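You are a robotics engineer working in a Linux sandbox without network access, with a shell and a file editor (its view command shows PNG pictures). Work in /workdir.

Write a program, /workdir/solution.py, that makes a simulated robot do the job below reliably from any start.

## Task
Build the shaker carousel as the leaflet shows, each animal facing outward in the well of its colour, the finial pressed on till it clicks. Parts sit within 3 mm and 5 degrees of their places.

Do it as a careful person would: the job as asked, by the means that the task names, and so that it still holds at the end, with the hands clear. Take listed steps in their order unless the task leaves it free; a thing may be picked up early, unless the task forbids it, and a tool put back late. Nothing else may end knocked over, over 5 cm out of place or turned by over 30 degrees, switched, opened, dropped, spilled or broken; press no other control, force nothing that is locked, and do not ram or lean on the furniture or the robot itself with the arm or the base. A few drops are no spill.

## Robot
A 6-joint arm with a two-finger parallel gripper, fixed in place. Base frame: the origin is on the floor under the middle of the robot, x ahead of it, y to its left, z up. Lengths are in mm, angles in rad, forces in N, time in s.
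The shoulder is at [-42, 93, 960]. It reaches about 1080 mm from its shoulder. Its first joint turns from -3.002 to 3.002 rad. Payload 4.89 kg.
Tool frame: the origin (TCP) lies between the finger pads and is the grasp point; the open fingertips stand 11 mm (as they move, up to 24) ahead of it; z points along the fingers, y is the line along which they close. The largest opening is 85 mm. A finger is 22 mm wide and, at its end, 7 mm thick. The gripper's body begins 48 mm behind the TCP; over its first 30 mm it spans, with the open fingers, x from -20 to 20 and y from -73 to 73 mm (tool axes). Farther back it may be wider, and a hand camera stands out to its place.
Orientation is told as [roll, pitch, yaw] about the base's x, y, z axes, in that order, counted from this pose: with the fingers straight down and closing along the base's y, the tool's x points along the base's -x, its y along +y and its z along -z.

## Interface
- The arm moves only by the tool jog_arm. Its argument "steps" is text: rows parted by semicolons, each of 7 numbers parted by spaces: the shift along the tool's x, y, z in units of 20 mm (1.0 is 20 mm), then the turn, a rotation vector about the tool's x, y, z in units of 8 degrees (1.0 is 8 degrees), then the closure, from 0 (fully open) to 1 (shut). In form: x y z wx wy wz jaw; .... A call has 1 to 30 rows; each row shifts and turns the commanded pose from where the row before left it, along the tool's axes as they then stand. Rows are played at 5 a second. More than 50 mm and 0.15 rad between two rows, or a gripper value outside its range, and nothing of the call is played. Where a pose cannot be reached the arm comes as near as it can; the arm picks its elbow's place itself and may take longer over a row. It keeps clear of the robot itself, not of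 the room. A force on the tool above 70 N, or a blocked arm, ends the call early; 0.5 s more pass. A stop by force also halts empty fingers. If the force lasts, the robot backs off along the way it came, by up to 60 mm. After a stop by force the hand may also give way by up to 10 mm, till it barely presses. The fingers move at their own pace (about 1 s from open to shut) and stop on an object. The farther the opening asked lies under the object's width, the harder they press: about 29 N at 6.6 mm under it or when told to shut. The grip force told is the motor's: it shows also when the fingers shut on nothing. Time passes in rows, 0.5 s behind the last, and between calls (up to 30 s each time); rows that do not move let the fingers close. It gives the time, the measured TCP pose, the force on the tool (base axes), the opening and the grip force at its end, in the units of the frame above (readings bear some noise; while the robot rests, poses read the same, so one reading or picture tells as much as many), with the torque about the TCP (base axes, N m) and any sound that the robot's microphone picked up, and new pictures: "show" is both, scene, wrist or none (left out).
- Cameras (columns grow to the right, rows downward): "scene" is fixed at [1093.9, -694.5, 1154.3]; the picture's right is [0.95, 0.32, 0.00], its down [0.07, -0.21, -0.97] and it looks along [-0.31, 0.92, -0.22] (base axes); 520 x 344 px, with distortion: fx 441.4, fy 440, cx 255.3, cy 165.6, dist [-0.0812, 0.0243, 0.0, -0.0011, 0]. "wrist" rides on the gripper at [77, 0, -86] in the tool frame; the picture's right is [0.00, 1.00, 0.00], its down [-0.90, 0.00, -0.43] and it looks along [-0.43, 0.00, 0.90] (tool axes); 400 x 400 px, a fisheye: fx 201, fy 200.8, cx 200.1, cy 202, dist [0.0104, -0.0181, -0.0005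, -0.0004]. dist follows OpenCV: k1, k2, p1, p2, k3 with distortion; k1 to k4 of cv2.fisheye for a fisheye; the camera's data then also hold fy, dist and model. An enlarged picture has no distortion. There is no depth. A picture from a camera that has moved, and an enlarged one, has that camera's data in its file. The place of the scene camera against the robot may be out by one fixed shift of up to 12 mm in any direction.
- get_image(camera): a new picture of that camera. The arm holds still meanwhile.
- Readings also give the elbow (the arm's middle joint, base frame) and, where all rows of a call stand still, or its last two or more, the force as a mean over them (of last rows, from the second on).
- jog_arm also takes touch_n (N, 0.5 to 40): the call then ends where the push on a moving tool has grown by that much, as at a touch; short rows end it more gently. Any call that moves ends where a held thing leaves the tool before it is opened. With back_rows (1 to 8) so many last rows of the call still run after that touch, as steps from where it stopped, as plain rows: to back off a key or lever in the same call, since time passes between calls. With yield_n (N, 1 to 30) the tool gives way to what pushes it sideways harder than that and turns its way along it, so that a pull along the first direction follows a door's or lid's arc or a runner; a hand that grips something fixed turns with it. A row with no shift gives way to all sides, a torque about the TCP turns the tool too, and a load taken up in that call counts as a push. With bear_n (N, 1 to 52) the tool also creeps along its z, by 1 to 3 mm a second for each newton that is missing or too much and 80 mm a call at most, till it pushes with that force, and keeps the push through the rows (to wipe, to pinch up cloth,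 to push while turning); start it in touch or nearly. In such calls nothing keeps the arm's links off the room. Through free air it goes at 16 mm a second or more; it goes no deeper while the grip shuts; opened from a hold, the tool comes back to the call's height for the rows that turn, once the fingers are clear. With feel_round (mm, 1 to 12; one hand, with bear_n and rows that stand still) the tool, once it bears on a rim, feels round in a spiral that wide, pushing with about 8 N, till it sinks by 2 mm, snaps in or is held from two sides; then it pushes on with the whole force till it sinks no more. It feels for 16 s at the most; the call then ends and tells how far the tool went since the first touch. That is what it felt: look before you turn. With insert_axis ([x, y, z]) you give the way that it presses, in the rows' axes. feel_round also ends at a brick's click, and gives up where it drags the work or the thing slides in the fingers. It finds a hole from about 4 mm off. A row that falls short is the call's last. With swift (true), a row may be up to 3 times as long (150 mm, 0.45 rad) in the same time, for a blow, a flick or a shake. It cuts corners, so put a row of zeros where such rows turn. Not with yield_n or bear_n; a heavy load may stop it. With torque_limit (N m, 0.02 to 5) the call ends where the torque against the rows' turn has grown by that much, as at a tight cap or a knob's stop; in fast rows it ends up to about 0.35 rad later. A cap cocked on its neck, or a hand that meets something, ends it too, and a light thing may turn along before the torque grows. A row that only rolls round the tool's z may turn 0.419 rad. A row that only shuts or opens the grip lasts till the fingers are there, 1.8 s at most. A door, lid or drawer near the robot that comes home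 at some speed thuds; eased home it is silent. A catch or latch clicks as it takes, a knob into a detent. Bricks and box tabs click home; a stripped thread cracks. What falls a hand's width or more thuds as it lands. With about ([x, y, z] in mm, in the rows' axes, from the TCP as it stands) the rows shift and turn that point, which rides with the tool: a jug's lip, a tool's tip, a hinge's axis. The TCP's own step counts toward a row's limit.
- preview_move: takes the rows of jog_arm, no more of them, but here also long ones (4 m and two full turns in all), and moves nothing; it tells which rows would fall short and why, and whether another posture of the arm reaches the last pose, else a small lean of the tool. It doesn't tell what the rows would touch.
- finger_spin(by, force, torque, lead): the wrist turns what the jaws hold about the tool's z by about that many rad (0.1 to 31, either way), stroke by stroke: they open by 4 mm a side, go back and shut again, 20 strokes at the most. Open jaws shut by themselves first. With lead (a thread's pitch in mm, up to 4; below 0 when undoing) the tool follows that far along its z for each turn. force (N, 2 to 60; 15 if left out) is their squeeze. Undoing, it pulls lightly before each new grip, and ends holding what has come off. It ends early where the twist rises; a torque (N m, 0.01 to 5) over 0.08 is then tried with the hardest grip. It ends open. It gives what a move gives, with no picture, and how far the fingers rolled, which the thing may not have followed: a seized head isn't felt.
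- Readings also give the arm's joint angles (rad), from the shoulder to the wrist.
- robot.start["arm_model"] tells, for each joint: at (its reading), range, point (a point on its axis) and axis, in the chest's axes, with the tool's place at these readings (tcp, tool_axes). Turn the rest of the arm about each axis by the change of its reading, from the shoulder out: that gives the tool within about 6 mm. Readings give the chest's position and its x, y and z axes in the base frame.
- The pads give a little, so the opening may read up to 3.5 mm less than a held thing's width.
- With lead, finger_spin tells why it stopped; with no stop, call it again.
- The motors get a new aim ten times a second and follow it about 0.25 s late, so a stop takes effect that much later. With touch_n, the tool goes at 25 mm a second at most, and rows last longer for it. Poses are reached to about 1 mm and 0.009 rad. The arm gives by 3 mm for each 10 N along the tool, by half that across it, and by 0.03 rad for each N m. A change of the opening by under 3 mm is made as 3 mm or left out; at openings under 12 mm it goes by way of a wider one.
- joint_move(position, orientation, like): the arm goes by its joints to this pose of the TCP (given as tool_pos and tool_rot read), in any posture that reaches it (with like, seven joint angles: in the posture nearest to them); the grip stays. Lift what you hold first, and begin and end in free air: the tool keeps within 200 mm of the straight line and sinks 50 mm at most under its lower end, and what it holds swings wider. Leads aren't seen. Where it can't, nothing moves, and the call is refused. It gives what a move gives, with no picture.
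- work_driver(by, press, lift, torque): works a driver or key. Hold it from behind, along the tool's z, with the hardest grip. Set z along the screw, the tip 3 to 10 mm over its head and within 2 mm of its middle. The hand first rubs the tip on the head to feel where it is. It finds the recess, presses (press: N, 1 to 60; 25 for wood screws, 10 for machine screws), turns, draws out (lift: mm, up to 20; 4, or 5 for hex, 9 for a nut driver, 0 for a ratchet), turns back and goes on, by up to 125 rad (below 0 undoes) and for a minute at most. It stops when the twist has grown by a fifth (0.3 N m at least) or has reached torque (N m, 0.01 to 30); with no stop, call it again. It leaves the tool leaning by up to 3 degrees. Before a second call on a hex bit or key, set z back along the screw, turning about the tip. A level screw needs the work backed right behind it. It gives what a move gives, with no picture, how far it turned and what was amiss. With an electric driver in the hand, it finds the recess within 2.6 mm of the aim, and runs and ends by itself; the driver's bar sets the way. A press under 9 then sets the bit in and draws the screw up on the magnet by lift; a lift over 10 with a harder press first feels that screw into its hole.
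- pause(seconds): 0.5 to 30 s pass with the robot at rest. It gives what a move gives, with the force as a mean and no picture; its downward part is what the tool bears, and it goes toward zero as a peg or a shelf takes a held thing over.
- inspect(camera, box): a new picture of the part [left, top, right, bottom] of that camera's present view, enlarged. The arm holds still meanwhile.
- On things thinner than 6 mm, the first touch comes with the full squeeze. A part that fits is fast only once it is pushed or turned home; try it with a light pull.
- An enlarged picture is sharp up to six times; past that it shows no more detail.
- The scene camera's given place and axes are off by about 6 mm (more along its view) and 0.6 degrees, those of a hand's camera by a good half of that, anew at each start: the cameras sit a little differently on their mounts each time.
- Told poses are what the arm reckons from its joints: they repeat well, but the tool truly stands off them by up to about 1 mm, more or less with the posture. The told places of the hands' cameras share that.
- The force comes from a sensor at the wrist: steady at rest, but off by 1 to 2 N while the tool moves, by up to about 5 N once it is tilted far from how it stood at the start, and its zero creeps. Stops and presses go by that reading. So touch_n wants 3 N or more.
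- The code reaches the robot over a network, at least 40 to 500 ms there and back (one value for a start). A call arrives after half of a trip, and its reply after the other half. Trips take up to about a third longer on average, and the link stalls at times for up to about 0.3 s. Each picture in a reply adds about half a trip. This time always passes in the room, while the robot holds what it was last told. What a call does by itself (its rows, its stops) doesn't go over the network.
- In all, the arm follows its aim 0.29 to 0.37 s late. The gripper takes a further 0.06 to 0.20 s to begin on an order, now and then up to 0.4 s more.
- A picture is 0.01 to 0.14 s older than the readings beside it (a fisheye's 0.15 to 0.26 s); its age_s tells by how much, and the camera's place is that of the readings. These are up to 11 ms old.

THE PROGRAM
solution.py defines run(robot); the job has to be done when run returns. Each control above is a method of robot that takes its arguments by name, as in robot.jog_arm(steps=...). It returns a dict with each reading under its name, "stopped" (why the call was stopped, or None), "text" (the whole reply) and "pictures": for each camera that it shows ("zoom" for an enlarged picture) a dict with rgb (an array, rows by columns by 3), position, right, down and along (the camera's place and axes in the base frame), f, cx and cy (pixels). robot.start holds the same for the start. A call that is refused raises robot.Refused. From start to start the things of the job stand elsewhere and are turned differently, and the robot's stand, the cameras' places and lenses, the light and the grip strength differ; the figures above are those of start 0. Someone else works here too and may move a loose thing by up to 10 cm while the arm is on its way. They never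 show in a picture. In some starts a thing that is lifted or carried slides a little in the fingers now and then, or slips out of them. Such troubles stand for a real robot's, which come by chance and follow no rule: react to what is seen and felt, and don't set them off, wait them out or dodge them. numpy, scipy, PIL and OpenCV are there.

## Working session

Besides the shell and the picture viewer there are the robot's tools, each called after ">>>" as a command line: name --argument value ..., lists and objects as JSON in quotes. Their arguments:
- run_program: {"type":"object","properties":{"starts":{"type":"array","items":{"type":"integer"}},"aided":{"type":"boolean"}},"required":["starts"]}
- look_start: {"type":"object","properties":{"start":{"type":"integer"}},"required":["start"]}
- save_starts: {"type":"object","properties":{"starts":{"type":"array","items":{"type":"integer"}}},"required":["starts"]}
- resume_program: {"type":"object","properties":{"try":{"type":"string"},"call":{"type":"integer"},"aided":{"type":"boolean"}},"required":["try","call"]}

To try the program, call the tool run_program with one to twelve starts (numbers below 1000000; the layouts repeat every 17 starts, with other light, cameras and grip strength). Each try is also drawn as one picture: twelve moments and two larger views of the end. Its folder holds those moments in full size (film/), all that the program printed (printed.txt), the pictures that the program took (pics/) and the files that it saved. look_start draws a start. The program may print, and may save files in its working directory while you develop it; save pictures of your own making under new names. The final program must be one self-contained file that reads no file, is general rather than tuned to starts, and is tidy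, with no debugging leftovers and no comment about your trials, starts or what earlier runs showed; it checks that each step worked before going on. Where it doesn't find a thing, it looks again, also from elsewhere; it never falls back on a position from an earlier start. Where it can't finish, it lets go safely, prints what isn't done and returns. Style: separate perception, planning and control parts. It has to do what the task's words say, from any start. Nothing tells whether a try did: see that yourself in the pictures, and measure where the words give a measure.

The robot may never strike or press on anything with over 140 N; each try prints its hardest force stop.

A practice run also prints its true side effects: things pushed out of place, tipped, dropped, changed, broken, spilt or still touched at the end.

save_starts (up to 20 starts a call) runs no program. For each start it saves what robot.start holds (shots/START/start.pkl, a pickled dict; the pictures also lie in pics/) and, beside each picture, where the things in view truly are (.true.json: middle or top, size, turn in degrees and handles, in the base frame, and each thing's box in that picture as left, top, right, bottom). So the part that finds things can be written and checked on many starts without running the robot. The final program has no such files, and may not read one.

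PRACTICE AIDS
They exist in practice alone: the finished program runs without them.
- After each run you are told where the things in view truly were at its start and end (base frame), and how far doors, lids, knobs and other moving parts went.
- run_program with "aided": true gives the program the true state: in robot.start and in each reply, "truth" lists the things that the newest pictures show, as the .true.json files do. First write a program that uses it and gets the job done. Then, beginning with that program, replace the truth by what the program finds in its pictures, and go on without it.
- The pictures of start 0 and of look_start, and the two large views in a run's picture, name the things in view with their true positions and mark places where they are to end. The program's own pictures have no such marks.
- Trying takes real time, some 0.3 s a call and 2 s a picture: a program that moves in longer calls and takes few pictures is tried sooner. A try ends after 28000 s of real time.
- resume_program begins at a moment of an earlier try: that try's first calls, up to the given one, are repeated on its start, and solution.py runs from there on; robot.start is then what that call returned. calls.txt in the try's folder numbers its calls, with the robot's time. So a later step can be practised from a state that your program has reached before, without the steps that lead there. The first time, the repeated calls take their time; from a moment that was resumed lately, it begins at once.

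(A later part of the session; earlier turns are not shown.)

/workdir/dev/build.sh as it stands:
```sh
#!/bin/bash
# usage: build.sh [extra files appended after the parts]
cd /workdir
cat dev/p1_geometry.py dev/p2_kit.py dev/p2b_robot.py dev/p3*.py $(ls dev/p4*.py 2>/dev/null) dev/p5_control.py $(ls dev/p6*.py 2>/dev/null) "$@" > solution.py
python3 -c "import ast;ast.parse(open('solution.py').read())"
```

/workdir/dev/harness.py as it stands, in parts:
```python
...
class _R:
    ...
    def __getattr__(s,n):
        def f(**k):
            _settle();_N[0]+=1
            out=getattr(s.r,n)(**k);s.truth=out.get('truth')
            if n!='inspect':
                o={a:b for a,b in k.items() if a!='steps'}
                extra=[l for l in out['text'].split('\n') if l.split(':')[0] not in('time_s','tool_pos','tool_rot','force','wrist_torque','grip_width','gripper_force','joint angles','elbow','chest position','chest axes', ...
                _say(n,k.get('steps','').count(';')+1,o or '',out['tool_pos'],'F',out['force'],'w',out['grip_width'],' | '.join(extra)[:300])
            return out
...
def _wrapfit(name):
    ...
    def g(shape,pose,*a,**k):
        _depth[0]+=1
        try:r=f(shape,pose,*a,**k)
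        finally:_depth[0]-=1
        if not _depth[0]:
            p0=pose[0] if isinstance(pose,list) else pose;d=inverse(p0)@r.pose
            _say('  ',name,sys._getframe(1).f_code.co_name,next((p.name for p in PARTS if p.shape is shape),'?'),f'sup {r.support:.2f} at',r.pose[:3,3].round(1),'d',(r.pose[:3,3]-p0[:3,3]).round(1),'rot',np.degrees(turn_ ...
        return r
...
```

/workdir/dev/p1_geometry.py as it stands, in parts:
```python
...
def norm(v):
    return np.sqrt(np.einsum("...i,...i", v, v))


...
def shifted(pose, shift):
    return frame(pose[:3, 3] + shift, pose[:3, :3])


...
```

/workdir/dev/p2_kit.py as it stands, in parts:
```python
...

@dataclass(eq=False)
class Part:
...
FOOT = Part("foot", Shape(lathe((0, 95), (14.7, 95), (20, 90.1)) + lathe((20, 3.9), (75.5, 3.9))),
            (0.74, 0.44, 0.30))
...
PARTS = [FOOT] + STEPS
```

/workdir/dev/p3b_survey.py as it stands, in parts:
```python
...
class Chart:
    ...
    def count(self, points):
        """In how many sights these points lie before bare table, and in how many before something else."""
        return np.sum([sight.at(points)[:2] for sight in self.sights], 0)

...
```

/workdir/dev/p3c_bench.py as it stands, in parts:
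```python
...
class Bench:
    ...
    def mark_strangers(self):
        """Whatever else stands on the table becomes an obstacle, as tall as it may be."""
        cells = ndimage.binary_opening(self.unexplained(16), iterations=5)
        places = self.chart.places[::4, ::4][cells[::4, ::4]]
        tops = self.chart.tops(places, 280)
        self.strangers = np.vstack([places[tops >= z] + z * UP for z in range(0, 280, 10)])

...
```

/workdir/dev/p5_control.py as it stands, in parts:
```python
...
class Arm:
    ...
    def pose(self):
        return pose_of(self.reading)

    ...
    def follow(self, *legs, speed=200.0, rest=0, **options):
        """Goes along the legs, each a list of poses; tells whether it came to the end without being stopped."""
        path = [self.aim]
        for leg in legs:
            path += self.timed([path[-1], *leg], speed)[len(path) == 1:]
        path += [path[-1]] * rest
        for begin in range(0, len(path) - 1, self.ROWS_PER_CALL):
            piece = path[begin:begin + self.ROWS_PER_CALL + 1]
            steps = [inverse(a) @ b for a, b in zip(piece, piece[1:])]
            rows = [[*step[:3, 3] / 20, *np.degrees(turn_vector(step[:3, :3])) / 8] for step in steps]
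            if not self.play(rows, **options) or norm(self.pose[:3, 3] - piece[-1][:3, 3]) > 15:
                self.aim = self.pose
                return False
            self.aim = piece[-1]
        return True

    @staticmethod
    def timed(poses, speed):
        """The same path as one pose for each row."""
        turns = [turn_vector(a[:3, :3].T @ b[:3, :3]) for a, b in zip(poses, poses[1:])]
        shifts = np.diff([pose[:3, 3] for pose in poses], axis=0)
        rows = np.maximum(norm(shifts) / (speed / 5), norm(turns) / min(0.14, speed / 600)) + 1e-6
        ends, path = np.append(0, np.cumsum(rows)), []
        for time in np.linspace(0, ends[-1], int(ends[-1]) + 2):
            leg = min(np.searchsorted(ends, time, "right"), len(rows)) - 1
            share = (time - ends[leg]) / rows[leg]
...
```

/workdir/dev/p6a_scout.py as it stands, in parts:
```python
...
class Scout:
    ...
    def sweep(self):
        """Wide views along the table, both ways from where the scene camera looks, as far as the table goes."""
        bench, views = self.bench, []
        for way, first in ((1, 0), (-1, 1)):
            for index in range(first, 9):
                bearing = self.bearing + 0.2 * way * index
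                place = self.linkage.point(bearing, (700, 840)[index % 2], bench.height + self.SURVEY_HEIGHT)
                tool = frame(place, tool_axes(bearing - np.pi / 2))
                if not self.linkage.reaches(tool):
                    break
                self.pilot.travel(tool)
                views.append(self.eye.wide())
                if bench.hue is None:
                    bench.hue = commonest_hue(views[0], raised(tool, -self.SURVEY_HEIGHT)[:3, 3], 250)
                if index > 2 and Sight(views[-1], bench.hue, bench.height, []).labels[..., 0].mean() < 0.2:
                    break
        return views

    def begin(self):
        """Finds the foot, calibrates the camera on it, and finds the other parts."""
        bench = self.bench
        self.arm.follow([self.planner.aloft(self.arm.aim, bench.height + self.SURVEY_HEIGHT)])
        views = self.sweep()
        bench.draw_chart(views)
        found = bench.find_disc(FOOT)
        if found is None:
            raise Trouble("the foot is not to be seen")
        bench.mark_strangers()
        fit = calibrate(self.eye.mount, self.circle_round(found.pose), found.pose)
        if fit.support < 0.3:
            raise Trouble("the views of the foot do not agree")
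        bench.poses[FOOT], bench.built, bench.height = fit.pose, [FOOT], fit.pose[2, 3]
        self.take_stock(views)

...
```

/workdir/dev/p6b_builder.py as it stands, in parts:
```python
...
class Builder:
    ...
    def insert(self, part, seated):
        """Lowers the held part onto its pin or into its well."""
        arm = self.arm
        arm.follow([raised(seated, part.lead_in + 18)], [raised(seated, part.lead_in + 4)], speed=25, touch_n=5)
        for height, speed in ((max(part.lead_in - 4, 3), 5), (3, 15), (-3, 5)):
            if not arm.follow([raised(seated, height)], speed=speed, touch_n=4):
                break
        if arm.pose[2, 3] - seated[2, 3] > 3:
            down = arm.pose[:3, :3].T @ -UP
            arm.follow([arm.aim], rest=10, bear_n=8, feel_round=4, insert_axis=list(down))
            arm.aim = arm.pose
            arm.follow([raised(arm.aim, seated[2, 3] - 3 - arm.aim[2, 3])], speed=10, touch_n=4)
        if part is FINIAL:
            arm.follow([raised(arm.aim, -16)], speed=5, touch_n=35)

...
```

```bash
cd /workdir; cut -c1-230 runs/010_start0/log.txt | grep -v "jog_arm.* F .* w 85.[0-9] *$" | tail -n +22
```

```text
[ 11 p3    3s]    search identify green owl sup 0.57 at [746.7 184.3 738.6] d [13.4 -5.4  0. ] rot [ 0. -0. 11.]
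[ 12 p3    3s] jog_arm 7  [715.7, 250.5, 905.3] F [-0.9, -0.8, 1.0] w 85.1 mean force: [-0.98, -0.49, 1.2] | joints allow a turn about the tool's z of: [2.094, -3.84]
[ 13 p4    3s] picture look_at:thick column
[ 13 p4    3s]    search identify thick column sup 0.03 at [741.2 236.9 738.5] d [-10.1  13.3  -0. ] rot [-0. -0.  0.]
[ 13 p4    4s]    search identify thick column sup 0.17 at [817.2 128.9 752.7] d [121.5 -94.8  -0.6] rot [-149.7    0.8   -2.9]
[ 14 p4    4s] jog_arm 16  [770.8, 261.8, 905.8] F [-0.6, 0.2, 0.4] w 85.1 mean force: [-0.86, 0.2, 0.46] | joints allow a turn about the tool's z of: [0.698, -5.236]
[ 15 p5    4s] picture look_at:thick column
[ 15 p5    4s]    search identify thick column sup 0.27 at [750.3 194.6 738.5] d [ -1. -29.  -0.] rot [-0.  0.  0.]
[ 15 p5    5s]    search identify thick column sup 0.13 at [729.1 148.8 753.5] d [ 33.4 -74.9   0.1] rot [-69.2   4.4  -3. ]
[ 16 p5    5s] jog_arm 8  [826.0, 308.6, 845.4] F [-0.6, 0.1, 0.1] w 85.1 mean force: [-0.45, 0.42, 0.33] | joints allow a turn about the tool's z of: [0.349, -5.76]
[ 17 p6    5s] picture look_at:finial
[ 17 p6    5s]    search identify finial sup 0.00 at [775.1 292.1 738.6] d [-30.2   0.4   0. ] rot [-0. -0.  0.]
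[ 17 p6    5s]    search identify finial sup 0.09 at [796.1 320.9 752.1] d [ 7.1 29.3  0. ] rot [31.5  9.3 10.8]
[ 18 p6    5s] jog_arm 29  [784.1, 273.1, 846.1] F [-0.3, -0.6, -0.2] w 85.1 mean force: [-0.1, -0.59, -0.08] | joints allow a turn about the tool's z of: [3.665, -2.269]
[ 19 p7    5s] picture look_at:finial
[ 19 p7    5s]    search identify finial sup 0.03 at [786.8 295.1 738.6] d [-18.5   3.4   0. ] rot [0. 0. 0.]
[ 19 p7    6s]    search identify finial sup 0.13 at [782.1 305.  752. ] d [-6.9 13.3 -0. ] rot [44.4  3.8 12.7]
[ 20 p7    6s] jog_arm 8  [694.8, 251.2, 879.2] F [0.2, -1.0, -0.1] w 85.1 mean force: [-0.29, -0.98, -0.04] | joints allow a turn about the tool's z of: [3.665, -2.269]
[ 21 p8    6s] picture look_at:red dog
[ 21 p8    6s]    search identify red dog sup 0.47 at [718.8 281.  738.5] d [-2.5  3.3 -0.1] rot [  -0.     0.  -141.9]
[ 22 p8    6s] jog_arm 10  [846.1, 307.8, 874.6] F [0.4, -0.8, -0.6] w 85.1 mean force: [0.79, -0.46, -0.38] | joints allow a turn about the tool's z of: [4.189, -1.745]
[ 23 p9    6s] picture look_at:green owl
[ 23 p9    6s]    search identify green owl sup 0.06 at [865.7 358.  738.6] d [ 8.4 16.4  0. ] rot [ -0.    0.  103.7]
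[ 23 p9    8s]    search identify green owl sup 0.13 at [817.7 396.7 757.7] d [-4.7 55.   0.2] rot [ 66.8 -38.1  34.6]
[ 24 p9    8s] jog_arm 26  [854.4, 377.7, 874.5] F [-1.0, 0.2, 1.3] w 85.1 mean force: [-0.94, -0.12, 1.08] | joints allow a turn about the tool's z of: [1.222, -4.887]
[ 25 p10    8s] picture look_at:green owl
[ 25 p10    9s]    search identify green owl sup 0.03 at [854.1 341.3 738.6] d [-3.3 -0.3  0. ] rot [  -0.     0.  -133.8]
[ 25 p10   10s]    search identify green owl sup 0.18 at [816.4 340.2 756.9] d [-6.  -1.5 -0.6] rot [-62.6 -38.1 -17.1]
[ 26 p10   10s] jog_arm 8  [771.3, 357.5, 883.4] F [-0.9, 0.0, 0.3] w 85.1 mean force: [-0.89, -0.21, 0.13] | joints allow a turn about the tool's z of: [1.222, -4.887]
[ 27 p11   10s] picture look_at:orange fox
[ 27 p11   10s]    search identify orange fox sup 0.50 at [769.4 319.4 738.6] d [-6.  -0.3  0. ] rot [0.  0.  9.4]
[ 28 p11   10s] jog_arm 7  [818.6, 401.3, 875.9] F [-0.2, -0.1, 0.9] w 85.1 mean force: [-0.31, 0.01, 0.96] | joints allow a turn about the tool's z of: [1.222, -4.887]
[ 29 p12   10s] picture look_at:teal bear
[ 29 p12   11s]    search identify brown bear sup 0.28 at [821.4 364.3 738.6] d [-1.9 -1.3  0. ] rot [ -0.    0.  -78.2]
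[ 29 p12   13s]    search identify brown bear sup 0.14 at [822.6 328.8 756.1] d [ 35.  -36.9  -0.8] rot [-89.2   9.4   2.1]
[ 30 p12   13s] jog_arm 12  [852.1, 427.2, 872.8] F [-0.4, -0.2, 0.6] w 85.1 mean force: [-0.29, -0.19, 0.79] | joints allow a turn about the tool's z of: [2.094, -3.84]
[ 31 p13   13s] picture look_at:yellow hen
[ 31 p13   13s]    search identify white hen sup 0.45 at [879.5 409.7 738.7] d [-3.8  0.   0.1] rot [ 0.  -0.  -2.4]
[ 31 p13   15s]    search identify white hen sup 0.14 at [871.9 413.8 764.7] d [22.3  4.1  7.8] rot [ 27.7  -2.7 110. ]
[ 32 p13   15s] jog_arm 12  [618.7, 320.0, 876.0] F [-0.2, -0.1, 0.5] w 85.1 mean force: [-0.71, -0.51, 0.58] | joints allow a turn about the tool's z of: [2.094, -3.84]
[ 33 p14   15s] picture look_at:brown bear
[ 33 p14   15s]    search identify brown bear sup 0.49 at [651.3 299.5 738.6] d [-0.1 -2.2  0. ] rot [ 0.   0.  21.3]
[ 34 p14   15s] jog_arm 9  [634.6, 359.8, 876.3] F [-0.6, -0.6, 0.5] w 85.1 mean force: [-0.45, -0.66, 0.62] | joints allow a turn about the tool's z of: [2.618, -3.316]
[ 35 p15   15s] picture look_at:blue rabbit
[ 35 p15   16s]    search identify blue rabbit sup 0.02 at [684.1 368.1 738.6] d [12.7  8.4  0. ] rot [  -0.     0.  -129.8]
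[ 35 p15   17s]    search identify blue rabbit sup 0.18 at [640.  391.5 765.1] d [ 4.2 31.9  8.1] rot [ 35.3   7.3 175.8]
[ 36 p15   17s] jog_arm 16  [664.5, 325.3, 875.7] F [-0.1, -0.4, 0.2] w 85.1 mean force: [-0.06, -0.61, 0.19] | joints allow a turn about the tool's z of: [4.189, -1.745]
[ 37 p16   17s] picture look_at:blue rabbit
[ 37 p16   18s]    search identify blue rabbit sup 0.25 at [654.8 387.3 738.6] d [-16.5  27.6   0. ] rot [-0.  -0.  68.5]
[ 37 p16   19s]    search identify blue rabbit sup 0.18 at [655.9 373.9 766.4] d [20.1 14.3  9.5] rot [ 26.4 135.3  93.8]
[ 38 p16   19s] jog_arm 10  [795.0, 422.6, 856.1] F [0.5, -1.0, 0.2] w 85.1 mean force: [0.64, -0.62, 0.17] | joints allow a turn about the tool's z of: [4.712, -1.396]
[ 39 p17   19s] picture look_at:pink pig
[ 39 p17   19s]    search identify pink pig sup 0.38 at [783.1 450.3 738.6] d [-2.2 -1.4  0. ] rot [ -0.   -0.  -38.7]
[ 39 p17   21s]    search identify pink pig sup 0.19 at [788.2 441.  756.6] d [ 24.8 -10.7  -0.6] rot [-87.2 -92.3 -70.7]
[ 40 p17   21s] jog_arm 9  [680.6, 372.8, 873.6] F [0.6, 0.0, -0.3] w 85.1 mean force: [-0.02, -0.4, -0.3] | joints allow a turn about the tool's z of: [5.236, -0.873]
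[ 41 p18   21s] picture look_at:white hen
[ 41 p18   21s]    search identify white hen sup 0.40 at [651.2 393.2 738.7] d [-4.2 -2.5  0.2] rot [  -0.    -0.  -147.9]
[ 41 p18   23s]    search identify white hen sup 0.14 at [662.9 386.2 764.5] d [41.3 -9.5  7.5] rot [-69.5 130.3  28.3]
[ 42 p18   23s] jog_arm 15  [820.6, 561.1, 882.8] F [0.6, -0.9, 0.3] w 85.1 mean force: [0.77, -0.71, 0.53] | joints allow a turn about the tool's z of: [3.665, -2.269]
[ 43 p19   23s] picture look_at:canopy
[ 43 p19   23s]    search identify canopy sup 0.24 at [840.4 606.1 738.5] d [-5.6 -3.8 -0. ] rot [-0.   0.  16.5]
[ 44 p19   24s] jog_arm 16  [763.9, 635.6, 865.8] F [-0.3, -0.7, 1.7] w 85.1 mean force: [-0.33, -0.99, 1.75] | joints allow a turn about the tool's z of: [2.094, -3.84]
[ 45 p20   24s] picture look_at:canopy
[ 45 p20   24s]    search identify canopy sup 0.32 at [835.5 612.9 738.6] d [-10.5   3.    0. ] rot [ 0.  -0.   7.5]
[ 46 p20   24s] jog_arm 9  [790.2, 604.4, 877.4] F [-0.5, -0.9, 1.2] w 85.1 mean force: [-0.48, -0.6, 0.99] | joints allow a turn about the tool's z of: [2.618, -3.316]
[ 47 p21   24s] picture look_at:small tray
[ 47 p21   24s]    search identify small tray sup 0.52 at [841.9 612.2 738.5] d [-1.4 -0.5 -0. ] rot [-0.   0.  46.3]
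[ 48 p21   24s] jog_arm 15  [448.2, 440.2, 883.8] F [0.4, -1.1, 0.5] w 85.1 mean force: [-0.3, -1.34, 0.48] | joints allow a turn about the tool's z of: [2.618, -3.316]
[ 49 p22   24s] picture look_at:black cat
[ 49 p22   25s]    search identify black cat sup 0.52 at [487.  450.9 738.3] d [ 1.6  1.3 -0.2] rot [   0.     0.  -111.1]
[ 50 p22   25s] jog_arm 12  [331.9, 646.9, 834.6] F [-0.2, -1.2, 0.5] w 85.1 mean force: [-0.03, -0.57, 0.27] | joints allow a turn about the tool's z of: [2.618, -3.316]
[ 51 p23   25s] picture look_at:bearing
[ 51 p23   25s]    search identify bearing sup 0.64 at [354.6 661.2 738.2] d [-0.8 -0.5 -0.4] rot [-0.  0. -0.]
[ 52 p23   25s] jog_arm 9  [321.9, 745.8, 903.8] F [0.5, -1.0, 0.5] w 85.1 mean force: [0.19, -0.54, 0.64] | joints allow a turn about the tool's z of: [2.094, -3.84]
[ 53 p24   25s] picture look_at:thin column
[ 53 p24   25s]    search identify thin column sup 0.13 at [391.7 740.1 738.5] d [ 28.3 -13.6  -0. ] rot [ 0. -0.  0.]
[ 53 p24   25s]    search identify thin column sup 0.18 at [453.2 735.1 750.4] d [144.  -18.6  -0.5] rot [-143.4   -1.4    4.7]
[ 54 p24   25s] jog_arm 17  [367.3, 682.4, 943.7] F [0.4, -0.1, -0.5] w 85.1 joints allow a turn about the tool's z of: [3.665, -2.269]
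[ 55 p25   25s] picture look_at:thin column
[ 55 p25   25s]    search identify thin column sup 0.10 at [380.8 767.2 738.6] d [17.4 13.5  0. ] rot [-0. -0.  0.]
[ 55 p25   26s]    search identify thin column sup 0.20 at [358.7 775.7 750.7] d [49.5 22.  -0.2] rot [ 38.2 -11.5  -4.5]
[ 56 p25   26s] jog_arm 22  [848.9, 265.9, 905.2] F [-0.3, 0.2, 0.0] w 85.1 mean force: [-0.2, -0.31, -0.08] | joints allow a turn about the tool's z of: [5.585, -0.349]
[ 57 p26   26s] picture look_at:thick column
[ 57 p26   26s]    search identify thick column sup 0.13 at [810.1 299.6 738.5] d [-1.2 14.  -0. ] rot [ 0.  0. -0.]
[ 57 p26   27s]    search identify thick column sup 0.09 at [705.9 273.8 753.2] d [-49.8 -11.9  -0.1] rot [-12.5  -1.2   0.2]
[ 58 p26   27s] jog_arm 30  [814.8, 321.8, 945.3] F [0.0, 0.0, 1.1] w 85.1 joints allow a turn about the tool's z of: [1.745, -4.189]
[ 59 p26   27s] jog_arm 8  [809.0, 329.6, 905.3] F [-0.4, -0.4, 1.0] w 85.1 joints allow a turn about the tool's z of: [1.222, -4.887]
[ 60 p27   27s] picture look_at:thick column
[ 60 p27   27s]    search identify thick column sup 0.14 at [828.8 261.7 738.5] d [ 17.4 -24.   -0. ] rot [-0.  0.  0.]
[ 60 p27   27s]    search identify thick column sup 0.10 at [851.3 215.5 753. ] d [ 95.6 -70.1  -0.3] rot [-171.5    0.3   -4.4]
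[ 61 p27   28s] jog_arm 12  [779.2, 292.0, 875.5] F [-0.3, 1.0, 0.1] w 85.1 mean force: [-0.5, 0.93, 0.09] | joints allow a turn about the tool's z of: [0.349, -5.76]
[ 62 p28   28s] picture look_at:blue rabbit
[ 62 p28   28s]    search identify blue rabbit sup 0.07 at [748.1 279.8 738.5] d [-3.3 10.2 -0. ] rot [  0.    0.  136.3]
[ 62 p28   30s]    search identify blue rabbit sup 0.35 at [674.3 249.6 757.4] d [-41.5 -20.    0.4] rot [-35.3   7.9  18.6]
[ 63 p28   30s] jog_arm 30  [803.0, 223.5, 1035.2] F [0.3, 0.0, -0.3] w 85.1 joints allow a turn about the tool's z of: [3.665, -2.269]
[ 64 p28   30s] jog_arm 17  [811.1, 191.9, 894.2] F [0.2, -0.7, -0.4] w 85.1 joints allow a turn about the tool's z of: [5.411, -0.698]
[ 65 p29   30s] picture look_at:blue rabbit
[ 65 p29   31s]    search identify blue rabbit sup 0.43 at [715.2 282.7 738.6] d [-36.1  13.    0. ] rot [ -0.    0.  121.2]
[ 65 p29   32s]    search identify blue rabbit sup 0.35 at [721.  276.4 761.6] d [5.2 6.7 4.6] rot [-36.1 137.4  46.1]
[ 66 p29   32s] jog_arm 9  [879.1, 320.5, 845.5] F [0.5, -0.6, -0.5] w 85.1 mean force: [0.84, -0.28, 0.04] | joints allow a turn about the tool's z of: [5.061, -0.873]
[ 67 p30   32s] picture look_at:finial
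[ 67 p30   32s]    search identify finial sup 0.03 at [856.9 359.6 738.6] d [-6.4 17.9  0. ] rot [-0.  0. -0.]
[ 67 p30   33s]    search identify finial sup 0.12 at [842.5 367.8 752.4] d [-4.4 26.1  0.3] rot [-33.8  -8.9  -6.7]
[ 68 p30   33s] jog_arm 29  [849.2, 366.1, 846.0] F [-0.3, 0.6, 1.6] w 85.1 mean force: [-0.26, 0.29, 1.44] | joints allow a turn about the tool's z of: [1.571, -4.363]
[ 69 p31   33s] picture look_at:finial
[ 69 p31   33s]    search identify finial sup -0.01 at [852.9 354.  738.6] d [-10.5  12.3  -0. ] rot [-0. -0.  0.]
[ 69 p31   33s]    search identify finial sup 0.26 at [839.6 329.4 752.1] d [ -7.3 -12.2   0. ] rot [-97.1 -10.  -14.1]
[ 70 p31   33s] jog_arm 23  [899.4, 356.2, 874.5] F [0.0, -0.4, -0.2] w 85.1 mean force: [-0.11, -0.31, 0.08] | joints allow a turn about the tool's z of: [4.189, -1.745]
[ 71 p32   33s] picture look_at:green owl
[ 71 p32   33s]    search identify green owl sup 0.07 at [908.6 395.6 738.5] d [-0.7  5.9 -0. ] rot [-0.  -0.  23.8]
[ 71 p32   35s]    search identify green owl sup 0.19 at [846.2 408.9 757.7] d [-28.2  19.2   0.2] rot [  2.2  13.8 -37.8]
[ 72 p32   35s] jog_arm 12  [875.8, 377.8, 874.7] F [0.6, -0.7, 0.5] w 85.1 mean force: [0.32, -0.65, 0.44] | joints allow a turn about the tool's z of: [3.142, -2.793]
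[ 73 p33   35s] picture look_at:green owl
[ 73 p33   35s]    search identify green owl sup 0.12 at [891.2 400.9 738.6] d [-18.2  11.3   0. ] rot [-0.  -0.  44.7]
[ 73 p33   37s]    search identify green owl sup 0.15 at [903.2 429.8 758.4] d [28.7 40.2  0.9] rot [ 39.6 -48.3  94.5]
[ 74 p33   37s] jog_arm 16  [449.3, 388.0, 903.4] F [-0.4, -1.0, 0.2] w 85.1 mean force: [-0.44, -1.1, 0.42] | joints allow a turn about the tool's z of: [3.316, -2.793]
[ 75 p34   38s] picture look_at:thin column
[ 75 p34   38s]    search identify thin column sup 0.17 at [483.1 444.6 738.6] d [ 1.7 28.9  0. ] rot [ 0. -0.  0.]
[ 75 p34   38s]    search identify thin column sup 0.15 at [518.8 354.  750.7] d [ 91.6 -61.7  -0.1] rot [-137.5   -5.7   16.6]
[ 76 p34   38s] jog_arm 16  [503.5, 380.5, 903.6] F [0.2, -0.1, 0.1] w 85.1 mean force: [0.24, -0.14, 0.01] | joints allow a turn about the tool's z of: [4.887, -1.222]
[ 77 p35   38s] picture look_at:thin column
[ 77 p35   38s]    search identify thin column sup 0.18 at [473.7 408.7 738.6] d [-7.7 -7.   0. ] rot [ 0. -0. -0.]
[ 77 p35   39s]    search identify thin column sup 0.20 at [502.  452.9 750.7] d [74.8 37.2 -0.2] rot [135.5   0.2   0.3]
[ 78 p35   39s] jog_arm 21  [816.3, 185.4, 920.1] F [0.6, 0.0, -0.5] w 85.1 joints allow a turn about the tool's z of: [5.411, -0.698]
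[ 79 p36   39s] picture look_at:thin column
[ 79 p36   39s]    search identify thin column sup 0.00 at [719.3 282.8 738.6] d [-32.   13.1   0. ] rot [-0.  0. -0.]
[ 79 p36   40s]    search identify thin column sup 0.15 at [709.5 261.5 751.6] d [12.3 -8.2  0.7] rot [-29.1   1.4  -0.3]
[ 80 p36   40s] jog_arm 16  [677.8, 191.9, 920.7] F [0.8, -1.4, 0.7] w 85.1 joints allow a turn about the tool's z of: [3.84, -2.094]
[ 81 p37   40s] picture look_at:thin column
[ 81 p37   40s]    search identify thin column sup 0.09 at [736.2 266.5 738.5] d [-15.2  -3.2  -0. ] rot [-0. -0.  0.]
[ 81 p37   40s]    search identify thin column sup 0.52 at [723.2 296.7 750.8] d [26.  27.  -0.1] rot [-51.    3.4  -2.2]
[ 82 p37   40s] jog_arm 7  [645.3, 231.1, 906.2] F [0.3, -0.9, 0.5] w 85.1 mean force: [0.27, -0.94, 0.13] | joints allow a turn about the tool's z of: [3.665, -2.269]
[ 83 p38   40s] picture look_at:thick column
[ 83 p38   41s]    search identify thick column sup 0.21 at [671.8 244.1 738.6] d [ -3.5 -17.6   0. ] rot [-0.  0.  0.]
[ 83 p38   41s]    search identify thick column sup 0.11 at [663.4 228.4 753.2] d [ 43.7 -33.3  -0.1] rot [-51.7   1.3  -0.6]
[ 84 p38   41s] jog_arm 28  [691.3, 302.7, 905.2] F [-1.2, 0.0, 0.6] w 85.1 joints allow a turn about the tool's z of: [0.698, -5.236]
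[ 85 p39   41s] picture look_at:thick column
[ 85 p39   41s]    search identify thick column sup 0.23 at [676.2 251.8 738.5] d [ 0.8 -9.9 -0. ] rot [-0. -0.  0.]
[ 85 p39   42s]    search identify thick column sup 0.21 at [657.2 201.  752.3] d [ 37.5 -60.6  -1. ] rot [-69.5  -0.2   0.1]
[ 86 p39   42s] jog_arm 8  [706.0, 411.1, 874.5] F [-0.7, 0.3, 0.9] w 85.1 mean force: [-0.61, 0.77, 0.8] | joints allow a turn about the tool's z of: [0.349, -5.76]
[ 87 p40   42s] picture look_at:green owl
[ 87 p40   42s]    search identify green owl sup 0.07 at [658.7 383.7 738.5] d [-24.7  -0.   -0. ] rot [-0.   0.  87.2]
[ 87 p40   44s]    search identify green owl sup 0.12 at [647.7 389.  757.3] d [-0.7  5.4 -0.2] rot [-39.6 -19.  -11.9]
[ 88 p40   44s] jog_arm 30  [677.8, 348.6, 875.0] F [0.1, -0.1, 0.5] w 85.1 joints allow a turn about the tool's z of: [4.189, -1.745]
[ 89 p40   44s] jog_arm 3  [677.8, 348.8, 874.9] F [0.4, -0.1, 0.1] w 85.1 mean force: [0.3, -0.08, 0.16] | joints allow a turn about the tool's z of: [4.189, -1.745]
[ 90 p41   44s] picture look_at:green owl
[ 90 p41   45s]    search identify green owl sup 0.10 at [665.2 384.1 738.6] d [-18.1   0.4   0. ] rot [0. 0. 7.]
[ 90 p41   46s]    search identify green owl sup 0.14 at [651.  379.9 756.7] d [ 2.6 -3.8 -0.8] rot [-88.9  30.8  26. ]
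[ 91 p41   46s] jog_arm 10  [483.7, 380.4, 875.9] F [0.8, -0.1, -0.3] w 85.1 mean force: [0.1, -0.25, -0.18] | joints allow a turn about the tool's z of: [4.363, -1.745]
[ 92 p42   46s] picture look_at:blue rabbit
[ 92 p42   46s]    search identify blue rabbit sup 0.28 at [484.4 442.6 738.6] d [ 3. 27. -0.] rot [ -0.  -0. 108.]
[ 92 p42   48s]    search identify blue rabbit sup 0.21 at [501.9 460.6 755.9] d [56.1 45.  -1.1] rot [167.2  46.6  -6.5]
[ 92 p42   48s] === add bearing
[ 92 p42   49s] transfer bearing ('lean 0 dir 52 open 58', [0.0, 0.0, 24.9], [564.0, 637.0, 759.0])
[ 93 p42   49s] jog_arm 2  [483.8, 380.3, 875.9] F [0.6, 0.0, -0.3] w 58.3 mean force: [0.76, -0.22, -0.27] | joints allow a turn about the tool's z of: [4.363, -1.745]
[ 94 p42   49s] jog_arm 14  [353.6, 661.9, 785.6] F [0.0, 0.4, 0.7] w 58.3 joints allow a turn about the tool's z of: [2.967, -2.967]
[ 95 p43   49s] picture confirm:bearing
[ 95 p43   49s]    search confirm bearing sup 0.64 at [354.5 661.1 738.1] d [-0.1 -0.1 -0.1] rot [ 0.  -0.   0.1]
[ 96 p43   49s] jog_arm 7 {'touch_n': 6} [353.7, 661.9, 763.8] F [-0.4, -0.3, 0.3] w 58.3 joints allow a turn about the tool's z of: [2.967, -2.967]
[ 97 p43   49s] jog_arm 2  [353.8, 661.9, 764.0] F [-0.3, -0.3, 0.1] w 42.0 mean force: [-0.38, -0.41, 0.27] | joints allow a turn about the tool's z of: [2.967, -2.967]
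[ 98 p43   49s] jog_arm 5  [353.7, 661.6, 793.8] F [-0.2, 0.2, -0.9] w 42.0 joints allow a turn about the tool's z of: [2.967, -2.967]
[ 99 p44   49s] picture pick:bearing
[ 99 p44   49s]    refine measure_load bearing sup 0.60 at [353.8 661.8 767.5] d [-0.6  1.  -0.4] rot [ 0.7 -0.1  0. ]
[100 p44   49s] jog_arm 27  [563.1, 637.2, 858.7] F [0.1, 0.2, -0.5] w 42.0 joints allow a turn about the tool's z of: [2.793, -3.142]
[101 p45   49s] picture line_up:bearing
[101 p45   49s]    refine measure_load bearing sup 0.48 at [563.4 637.4 831.6] d [ 0.3  0.3 -0.7] rot [0.4 0.3 0. ]
[101 p45   49s]    search measure_built foot sup 0.72 at [564.2 636.5 738.7] d [ 0.1 -0.3  0.2] rot [ 0.   0.1 -0.2]
[102 p45   49s] jog_arm 5 {'touch_n': 5} [563.3, 637.4, 845.1] F [-0.2, 0.0, -0.1] w 42.0 joints allow a turn about the tool's z of: [2.793, -3.142]
[103 p45   49s] jog_arm 9 {'touch_n': 4} [563.9, 637.2, 838.5] F [0.3, -0.6, 1.6] w 42.0 joints allow a turn about the tool's z of: [2.793, -3.142] | stopped in row 9: the force on the tool changed by as much as was asked; the com
[104 p45   49s] jog_arm 11 {'bear_n': 8, 'feel_round': 4, 'insert_axis': [np.float64(-0.01899885685396731), np.float64(0.0049990766976028885), np.float64(0.9998070077121952)]} [565.2, 637.3, 783.4] F [0.1, 0.4, 1.1] w 41.6 mean fo
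[105 p45   49s] jog_arm 1 {'touch_n': 4} [565.2, 637.3, 783.4] F [0.0, 0.3, 0.4] w 41.6 joints allow a turn about the tool's z of: [2.793, -3.142]
[106 p45   49s] jog_arm 2  [565.3, 637.1, 782.9] F [-0.3, 0.1, 0.4] w 58.0 mean force: [-0.25, 0.09, 0.47] | joints allow a turn about the tool's z of: [2.793, -3.142]
[107 p45   49s] jog_arm 3  [565.3, 637.2, 804.5] F [-0.3, -0.2, 0.2] w 58.0 joints allow a turn about the tool's z of: [2.793, -3.142]
[108 p46   49s] picture check:bearing
[108 p46   49s]    search measure_built foot sup 0.59 at [564.  636.4 739.1] d [-0.2 -0.1  0.4] rot [ 0.  -0.1 -0.7]
[108 p46   49s]    search check bearing sup 0.64 at [565.1 637.  757.4] d [-0.  -0.1  1.1] rot [ 0.2  1.1 -1.4]
[108 p46   49s] PRINT bearing check 0.64 [ 1.1  0.7 -1.7] [  1.7 -23. ]
[108 p46   49s] === add large tray
[108 p46   49s] PRINT , carrier=None, seat=None, lead_in=0.0, folds=0, spots=[], is_animal=False), seat=array([[ 1.,  0.,  0.,  0.],
       [ 0.,  1.,  0.,  0.],
       [ 0.,  0.,  1., 20.],
       [ 0.,  0.,  0.,  1.]]), lead_in=56, folds=0, spots=[], is_animal=False), seat=array([[ 1.,  0.,  0.,  0.],
       [ 0.,  1.,  0.,  0.],
       [ 0.,  0.,  1., 10.],
       [ 0.,  0.,  0.,  1.]]), lead_in=46, folds=7, spots=[(array([85. ,  0. ,  6.5]), (1.16, 0.98, 0.86)), (array([52.99663316, 66.45567601,  6.5       ]), (1.27, 0.78, 0.76)), (array([-18.91427939,  82.86887254,   6.5       ]), 
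```

```bash
cd /workdir; head -22 runs/010_start0/log.txt | cut -c1-150; grep "^\[10[34]" runs/010_start0/log.txt
```

```text
[  1 p-1    1s] jog_arm 1  [240.2, 396.6, 1089.8] F [-0.1, -0.2, 0.1] w 85.1 mean force: [0.0, 0.0, 0.03] | joints allow a turn about the tool's z of:
[  2 p-1    1s] jog_arm 13  [531.9, 517.8, 1079.9] F [-0.5, -0.2, -0.2] w 85.1 mean force: [0.17, -0.04, 0.18] | joints allow a turn about the tool's 
[  3 p0    1s] picture sweep:
[  3 p0    1s]    search find_disc foot sup 0.70 at [564.4 637.7 730.2] d [-1.6 -0.8 -9.8] rot [-0. -0.  0.]
[  3 p0    1s]    search find_disc foot sup 0.24 at [835.6 593.1 739.5] d [  7.6 -31.4  -0.5] rot [-0.   0.  -0.1]
[  4 p0    1s] jog_arm 30  [606.0, 642.1, 1038.4] F [0.2, -0.7, -0.2] w 85.1 joints allow a turn about the tool's z of: [5.411, -0.524]
[  5 p0    1s] jog_arm 5  [609.0, 646.4, 976.9] F [-0.7, -0.7, 0.6] w 85.1 joints allow a turn about the tool's z of: [5.585, -0.349]
[  6 p1    1s] picture circle_round:
[  7 p1    1s] jog_arm 30  [579.3, 674.3, 1037.2] F [0.0, -0.4, 0.2] w 85.1 joints allow a turn about the tool's z of: [1.745, -4.189]
[  8 p1    1s] jog_arm 13  [569.4, 683.3, 977.1] F [0.0, -0.4, 0.3] w 85.1 joints allow a turn about the tool's z of: [0.524, -5.411]
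[  9 p2    1s] picture circle_round:
[  9 p2    1s]    refine calibrate foot sup 0.77 at [564.1 636.8 736.9] d [ 0. -0. -0.] rot [ 0.  -0.   0.2]
[  9 p2    1s]    refine calibrate foot sup 0.77 at [564.1 636.8 738.6] d [ 0. -0.  0.] rot [ 0.  -0.   0.1]
[  9 p2    1s]    refine calibrate foot sup 0.59 at [564.2 636.8 739.4] d [-0.  0. -0.] rot [ 0.  -0.  -0.1]
[  9 p2    2s]    search find_disc large tray sup 0.04 at [599.5 635.7 741.6] d [32.1 -4.   3.1] rot [ 0.  -0.  26.4]
[  9 p2    2s]    search find_disc small tray sup 0.12 at [582.4 624.9 740.8] d [ 15.  -14.7   2.2] rot [-0.  -0.  14.5]
[  9 p2    3s]    search find_disc small tray sup 0.60 at [843.3 612.7 734.9] d [  8.  -22.9  -3.7] rot [-0.  -0.  48.8]
[  9 p2    3s]    search find_disc canopy sup 0.22 at [569.5 627.5 743.5] d [  2.2 -12.2   4.9] rot [-0. -0.  5.]
[  9 p2    3s]    search find_disc canopy sup 0.47 at [846.  609.9 729.9] d [ 10.6 -25.8  -8.6] rot [-0.   0.  12.3]
[ 10 p2    3s] jog_arm 18  [705.2, 213.1, 875.0] F [-0.7, 0.0, 0.4] w 85.1 mean force: [-0.6, -0.59, 0.35] | joints allow a turn about the tool's z of
[ 11 p3    3s] picture look_at:purple owl
[ 11 p3    3s]    search identify green owl sup 0.57 at [746.7 184.3 738.6] d [13.4 -5.4  0. ] rot [ 0. -0. 11.]
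[103 p45   49s] jog_arm 9 {'touch_n': 4} [563.9, 637.2, 838.5] F [0.3, -0.6, 1.6] w 42.0 joints allow a turn about the tool's z of: [2.793, -3.142] | stopped in row 9: the force on the tool changed by as much as was asked; the commanded pose now lies on the row's line, as far along as the tool got
[104 p45   49s] jog_arm 11 {'bear_n': 8, 'feel_round': 4, 'insert_axis': [np.float64(-0.01899885685396731), np.float64(0.0049990766976028885), np.float64(0.9998070077121952)]} [565.2, 637.3, 783.4] F [0.1, 0.4, 1.1] w 41.6 mean force: [0.78, -0.47, 2.52] | joints allow a turn about the tool's z of: [2.793, -3.142] | the tool went since the first touch: [1.3, 0.0, -54.7] | stopped in row 11: it sank and bears again, or is held from two sides; the commanded pose is now the measured one
```

```bash
cd /workdir; cat > dev/ed.py <<'E'
def sub(f,a,b):
    f='/workdir/dev/'+f;s=open(f).read();assert s.count(a)==1,(f,a,s.count(a));open(f,'w').write(s.replace(a,b,1))
def between(f,a,b,new):
    f='/workdir/dev/'+f;s=open(f).read();assert s.count(a)==1,(f,a,s.count(a));i=s.index(a);j=s.index(b,i+len(a)) if b else len(s);open(f,'w').write(s[:i]+new+s[j:])
E
cd dev; python3 - <<'E'
from ed import *
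sub('p6a_scout.py','(700, 840)','(690, 820)')
sub('p6a_scout.py','''        bench.mark_strangers()
        fit = calibrate''','''        bench.poses[FOOT] = found.pose
        bench.mark_strangers()
        fit = calibrate''')
sub('p2_kit.py','@dataclass(eq=False)','@dataclass(eq=False, repr=False)')
sub('harness.py',"'chest axes','truth')]","'chest axes','truth','mean force',\"joints allow a turn about the tool's z of\")]")
sub('harness.py',"o={a:b for a,b in k.items() if a!='steps'}","o=' '.join(f'{a}={b}' for a,b in k.items() if a not in('steps','insert_axis'))")
sub('harness.py',"' | '.join(extra)[:300]","' | '.join(extra).replace('the force on the tool changed by as much as was asked','TOUCH').replace(\"; the commanded pose now lies on the row's line, as far along as the tool got\",' (line)').replace('; the commanded pose is now the measured one',' (meas)').replace('the tool went since the first touch','went')[:300]")
sub('harness.py',"next((p.name for p in PARTS if p.shape is shape),'?')","getattr(sys._getframe(1).f_locals.get('part'),'name','')")
sub('p5_control.py','''                self.aim = self.pose
                return False''','''                self.aim = self.aim_after_stop(piece)
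                return False''')
sub('p5_control.py','''    @staticmethod
    def timed''','''    def aim_after_stop(self, path):
        """After a touch the commanded pose stays on its path; after other stops it is the measured one."""
        if "row's line" not in (self.reading["stopped"] or ""):
            return self.pose
        place, choices = self.pose[:3, 3], []
        for first, last in zip(path, path[1:]):
            way = last[:3, 3] - first[:3, 3]
            choices.append(shifted(first, way * np.clip((place - first[:3, 3]) @ way / (way @ way + 1e-9), 0, 1)))
        return min(choices, key=lambda pose: norm(pose[:3, 3] - place))

    @staticmethod
    def timed''')
sub('p6b_builder.py','insert_axis=list(down)','insert_axis=down.tolist()')
E
cat > /workdir/dev/lg <<'E'
#!/bin/bash
# lg run [from-pattern] [lines]
f=$(ls -d /workdir/runs/$1*|head -1)/log.txt
awk -v p="${2:-.}" '$0~p{s=1} s' $f | grep -Ev "jog_arm [0-9]+  \[.* w [0-9.]+ $" | grep -v "] picture" | sed -e 's/ \+/ /g' -e 's/^\[ */[/' -e 's/ [0-9]*s\]/]/' -e 's/\(search\|refine\) //' | head -${3:-60} | cut -c1-${4:-190}
E
chmod +x /workdir/dev/lg; cd ..; dev/build.sh dev/harness.py
```

```text
(no output)
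```

>>> run_program --starts '[0]' --aided true

```text
start 0: the program ran to its end; ended at 435 s after 229 calls; force stops 0; side effects: none; picture: runs/011_start0/film.png
truly, at the start (base frame, mm): carousel foot middle [564.0, 636.0, 778.0], turned 134.0 degrees; brass bearing middle [353.0, 660.0, 745.0], turned -72.0 degrees; large tray middle [435.0, 831.0, 754.0], turned -45.0 degrees; hen shaker middle [651.0, 393.0, 771.0], turned -58.0 degrees; pig shaker middle [783.0, 450.0, 761.0], turned 55.0 degrees; fox shaker middle [769.0, 320.0, 778.0], turned 100.0 degrees; rabbit shaker middle [835.0, 206.0, 776.0], turned -57.0 degrees; bear shaker middle [650.0, 300.0, 775.0], turned 111.0 degrees; owl shaker middle [821.0, 366.0, 774.0], turned 113.0 degrees; cat shaker middle [485.0, 450.0, 778.0], turned -21.0 degrees; thick column middle [161.0, 805.0, 796.0], turned -113.0 degrees; small tray middle [842.0, 612.0, 754.0], turned -40.0 degrees; hen shaker middle [878.0, 411.0, 771.0], turned 88.0 degrees; owl shaker middle [746.0, 185.0, 774.0], turned 101.0 degrees; dog shaker middle [718.0, 280.0, 778.0], turned -52.0 degrees; bear shaker middle [823.0, 117.0, 775.0], turned 165.0 degrees
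truly, at the end (base frame, mm): carousel foot middle [564.0, 636.0, 778.0], turned 134.0 degrees; large tray middle [564.0, 636.0, 784.0], turned -69.0 degrees; hen shaker middle [485.0, 606.0, 807.0], turned -68.0 degrees; pig shaker middle [538.0, 554.0, 797.0], turned -18.0 degrees; fox shaker middle [610.0, 565.0, 814.0], turned 35.0 degrees; rabbit shaker middle [647.0, 629.0, 812.0], turned 87.0 degrees; bear shaker middle [621.0, 697.0, 811.0], turned 138.0 degrees; owl shaker middle [551.0, 720.0, 810.0], turned -172.0 degrees; cat shaker middle [491.0, 678.0, 814.0], turned -121.0 degrees; thick column middle [564.0, 636.0, 854.0], turned -138.0 degrees; small tray middle [842.0, 612.0, 754.0], turned -40.0 degrees; hen shaker middle [878.0, 411.0, 771.0], turned 88.0 degrees; owl shaker middle [746.0, 185.0, 774.0], turned 101.0 degrees; dog shaker middle [718.0, 280.0, 778.0], turned -52.0 degrees; bear shaker middle [823.0, 117.0, 775.0], turned 165.0 degrees; thin column middle [293.0, 720.0, 794.0], turned -52.0 degrees
bearing check 0.62 [ 0.2  1.  -1.5] [  0.7 -22.2]
large tray check 0.61 [ 0.5 -0.5  1. ] [   1.8 -134.9]
white hen check 0.46 [-0.2  0.2 -0. ] [0.9 1. ]
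blue rabbit check 0.46 [1.7 0.2 1.6] [1.1 1.5]
green owl check 0.49 [-0.1  0.4 -0.2] [ 0.7 -0.3]
pink pig check 0.46 [ 0.1  0.1 -0.2] [ 1.7 -0.1]
brown bear check 0.52 [-1.7 -0.2  0.1] [0.3 1.2]
black cat check 0.43 [-1.2  1.4  0.1] [ 0.4 -0.9]
orange fox check 0.46 [ 0.9 -1.3  1.3] [0.2 0.7]
thick column check 0.6 [ 0.5 -0.4  1.2] [  0.3 135.4]
Traceback (most recent call last):
  File "solution.py", line 1671, in run
    try:b.build()
        ~~~~~~~^^
  File "solution.py", line 1591, in build
    self.add(part)
    ~~~~~~~~^^^^^^
  File "solution.py", line 1654, in _add2
    return _add(s,part)
  File "solution.py", line 1579, in add
    raise Trouble(f"no grasp for the {part.name}")
<run_path>.Trouble: no grasp for the small tray
```

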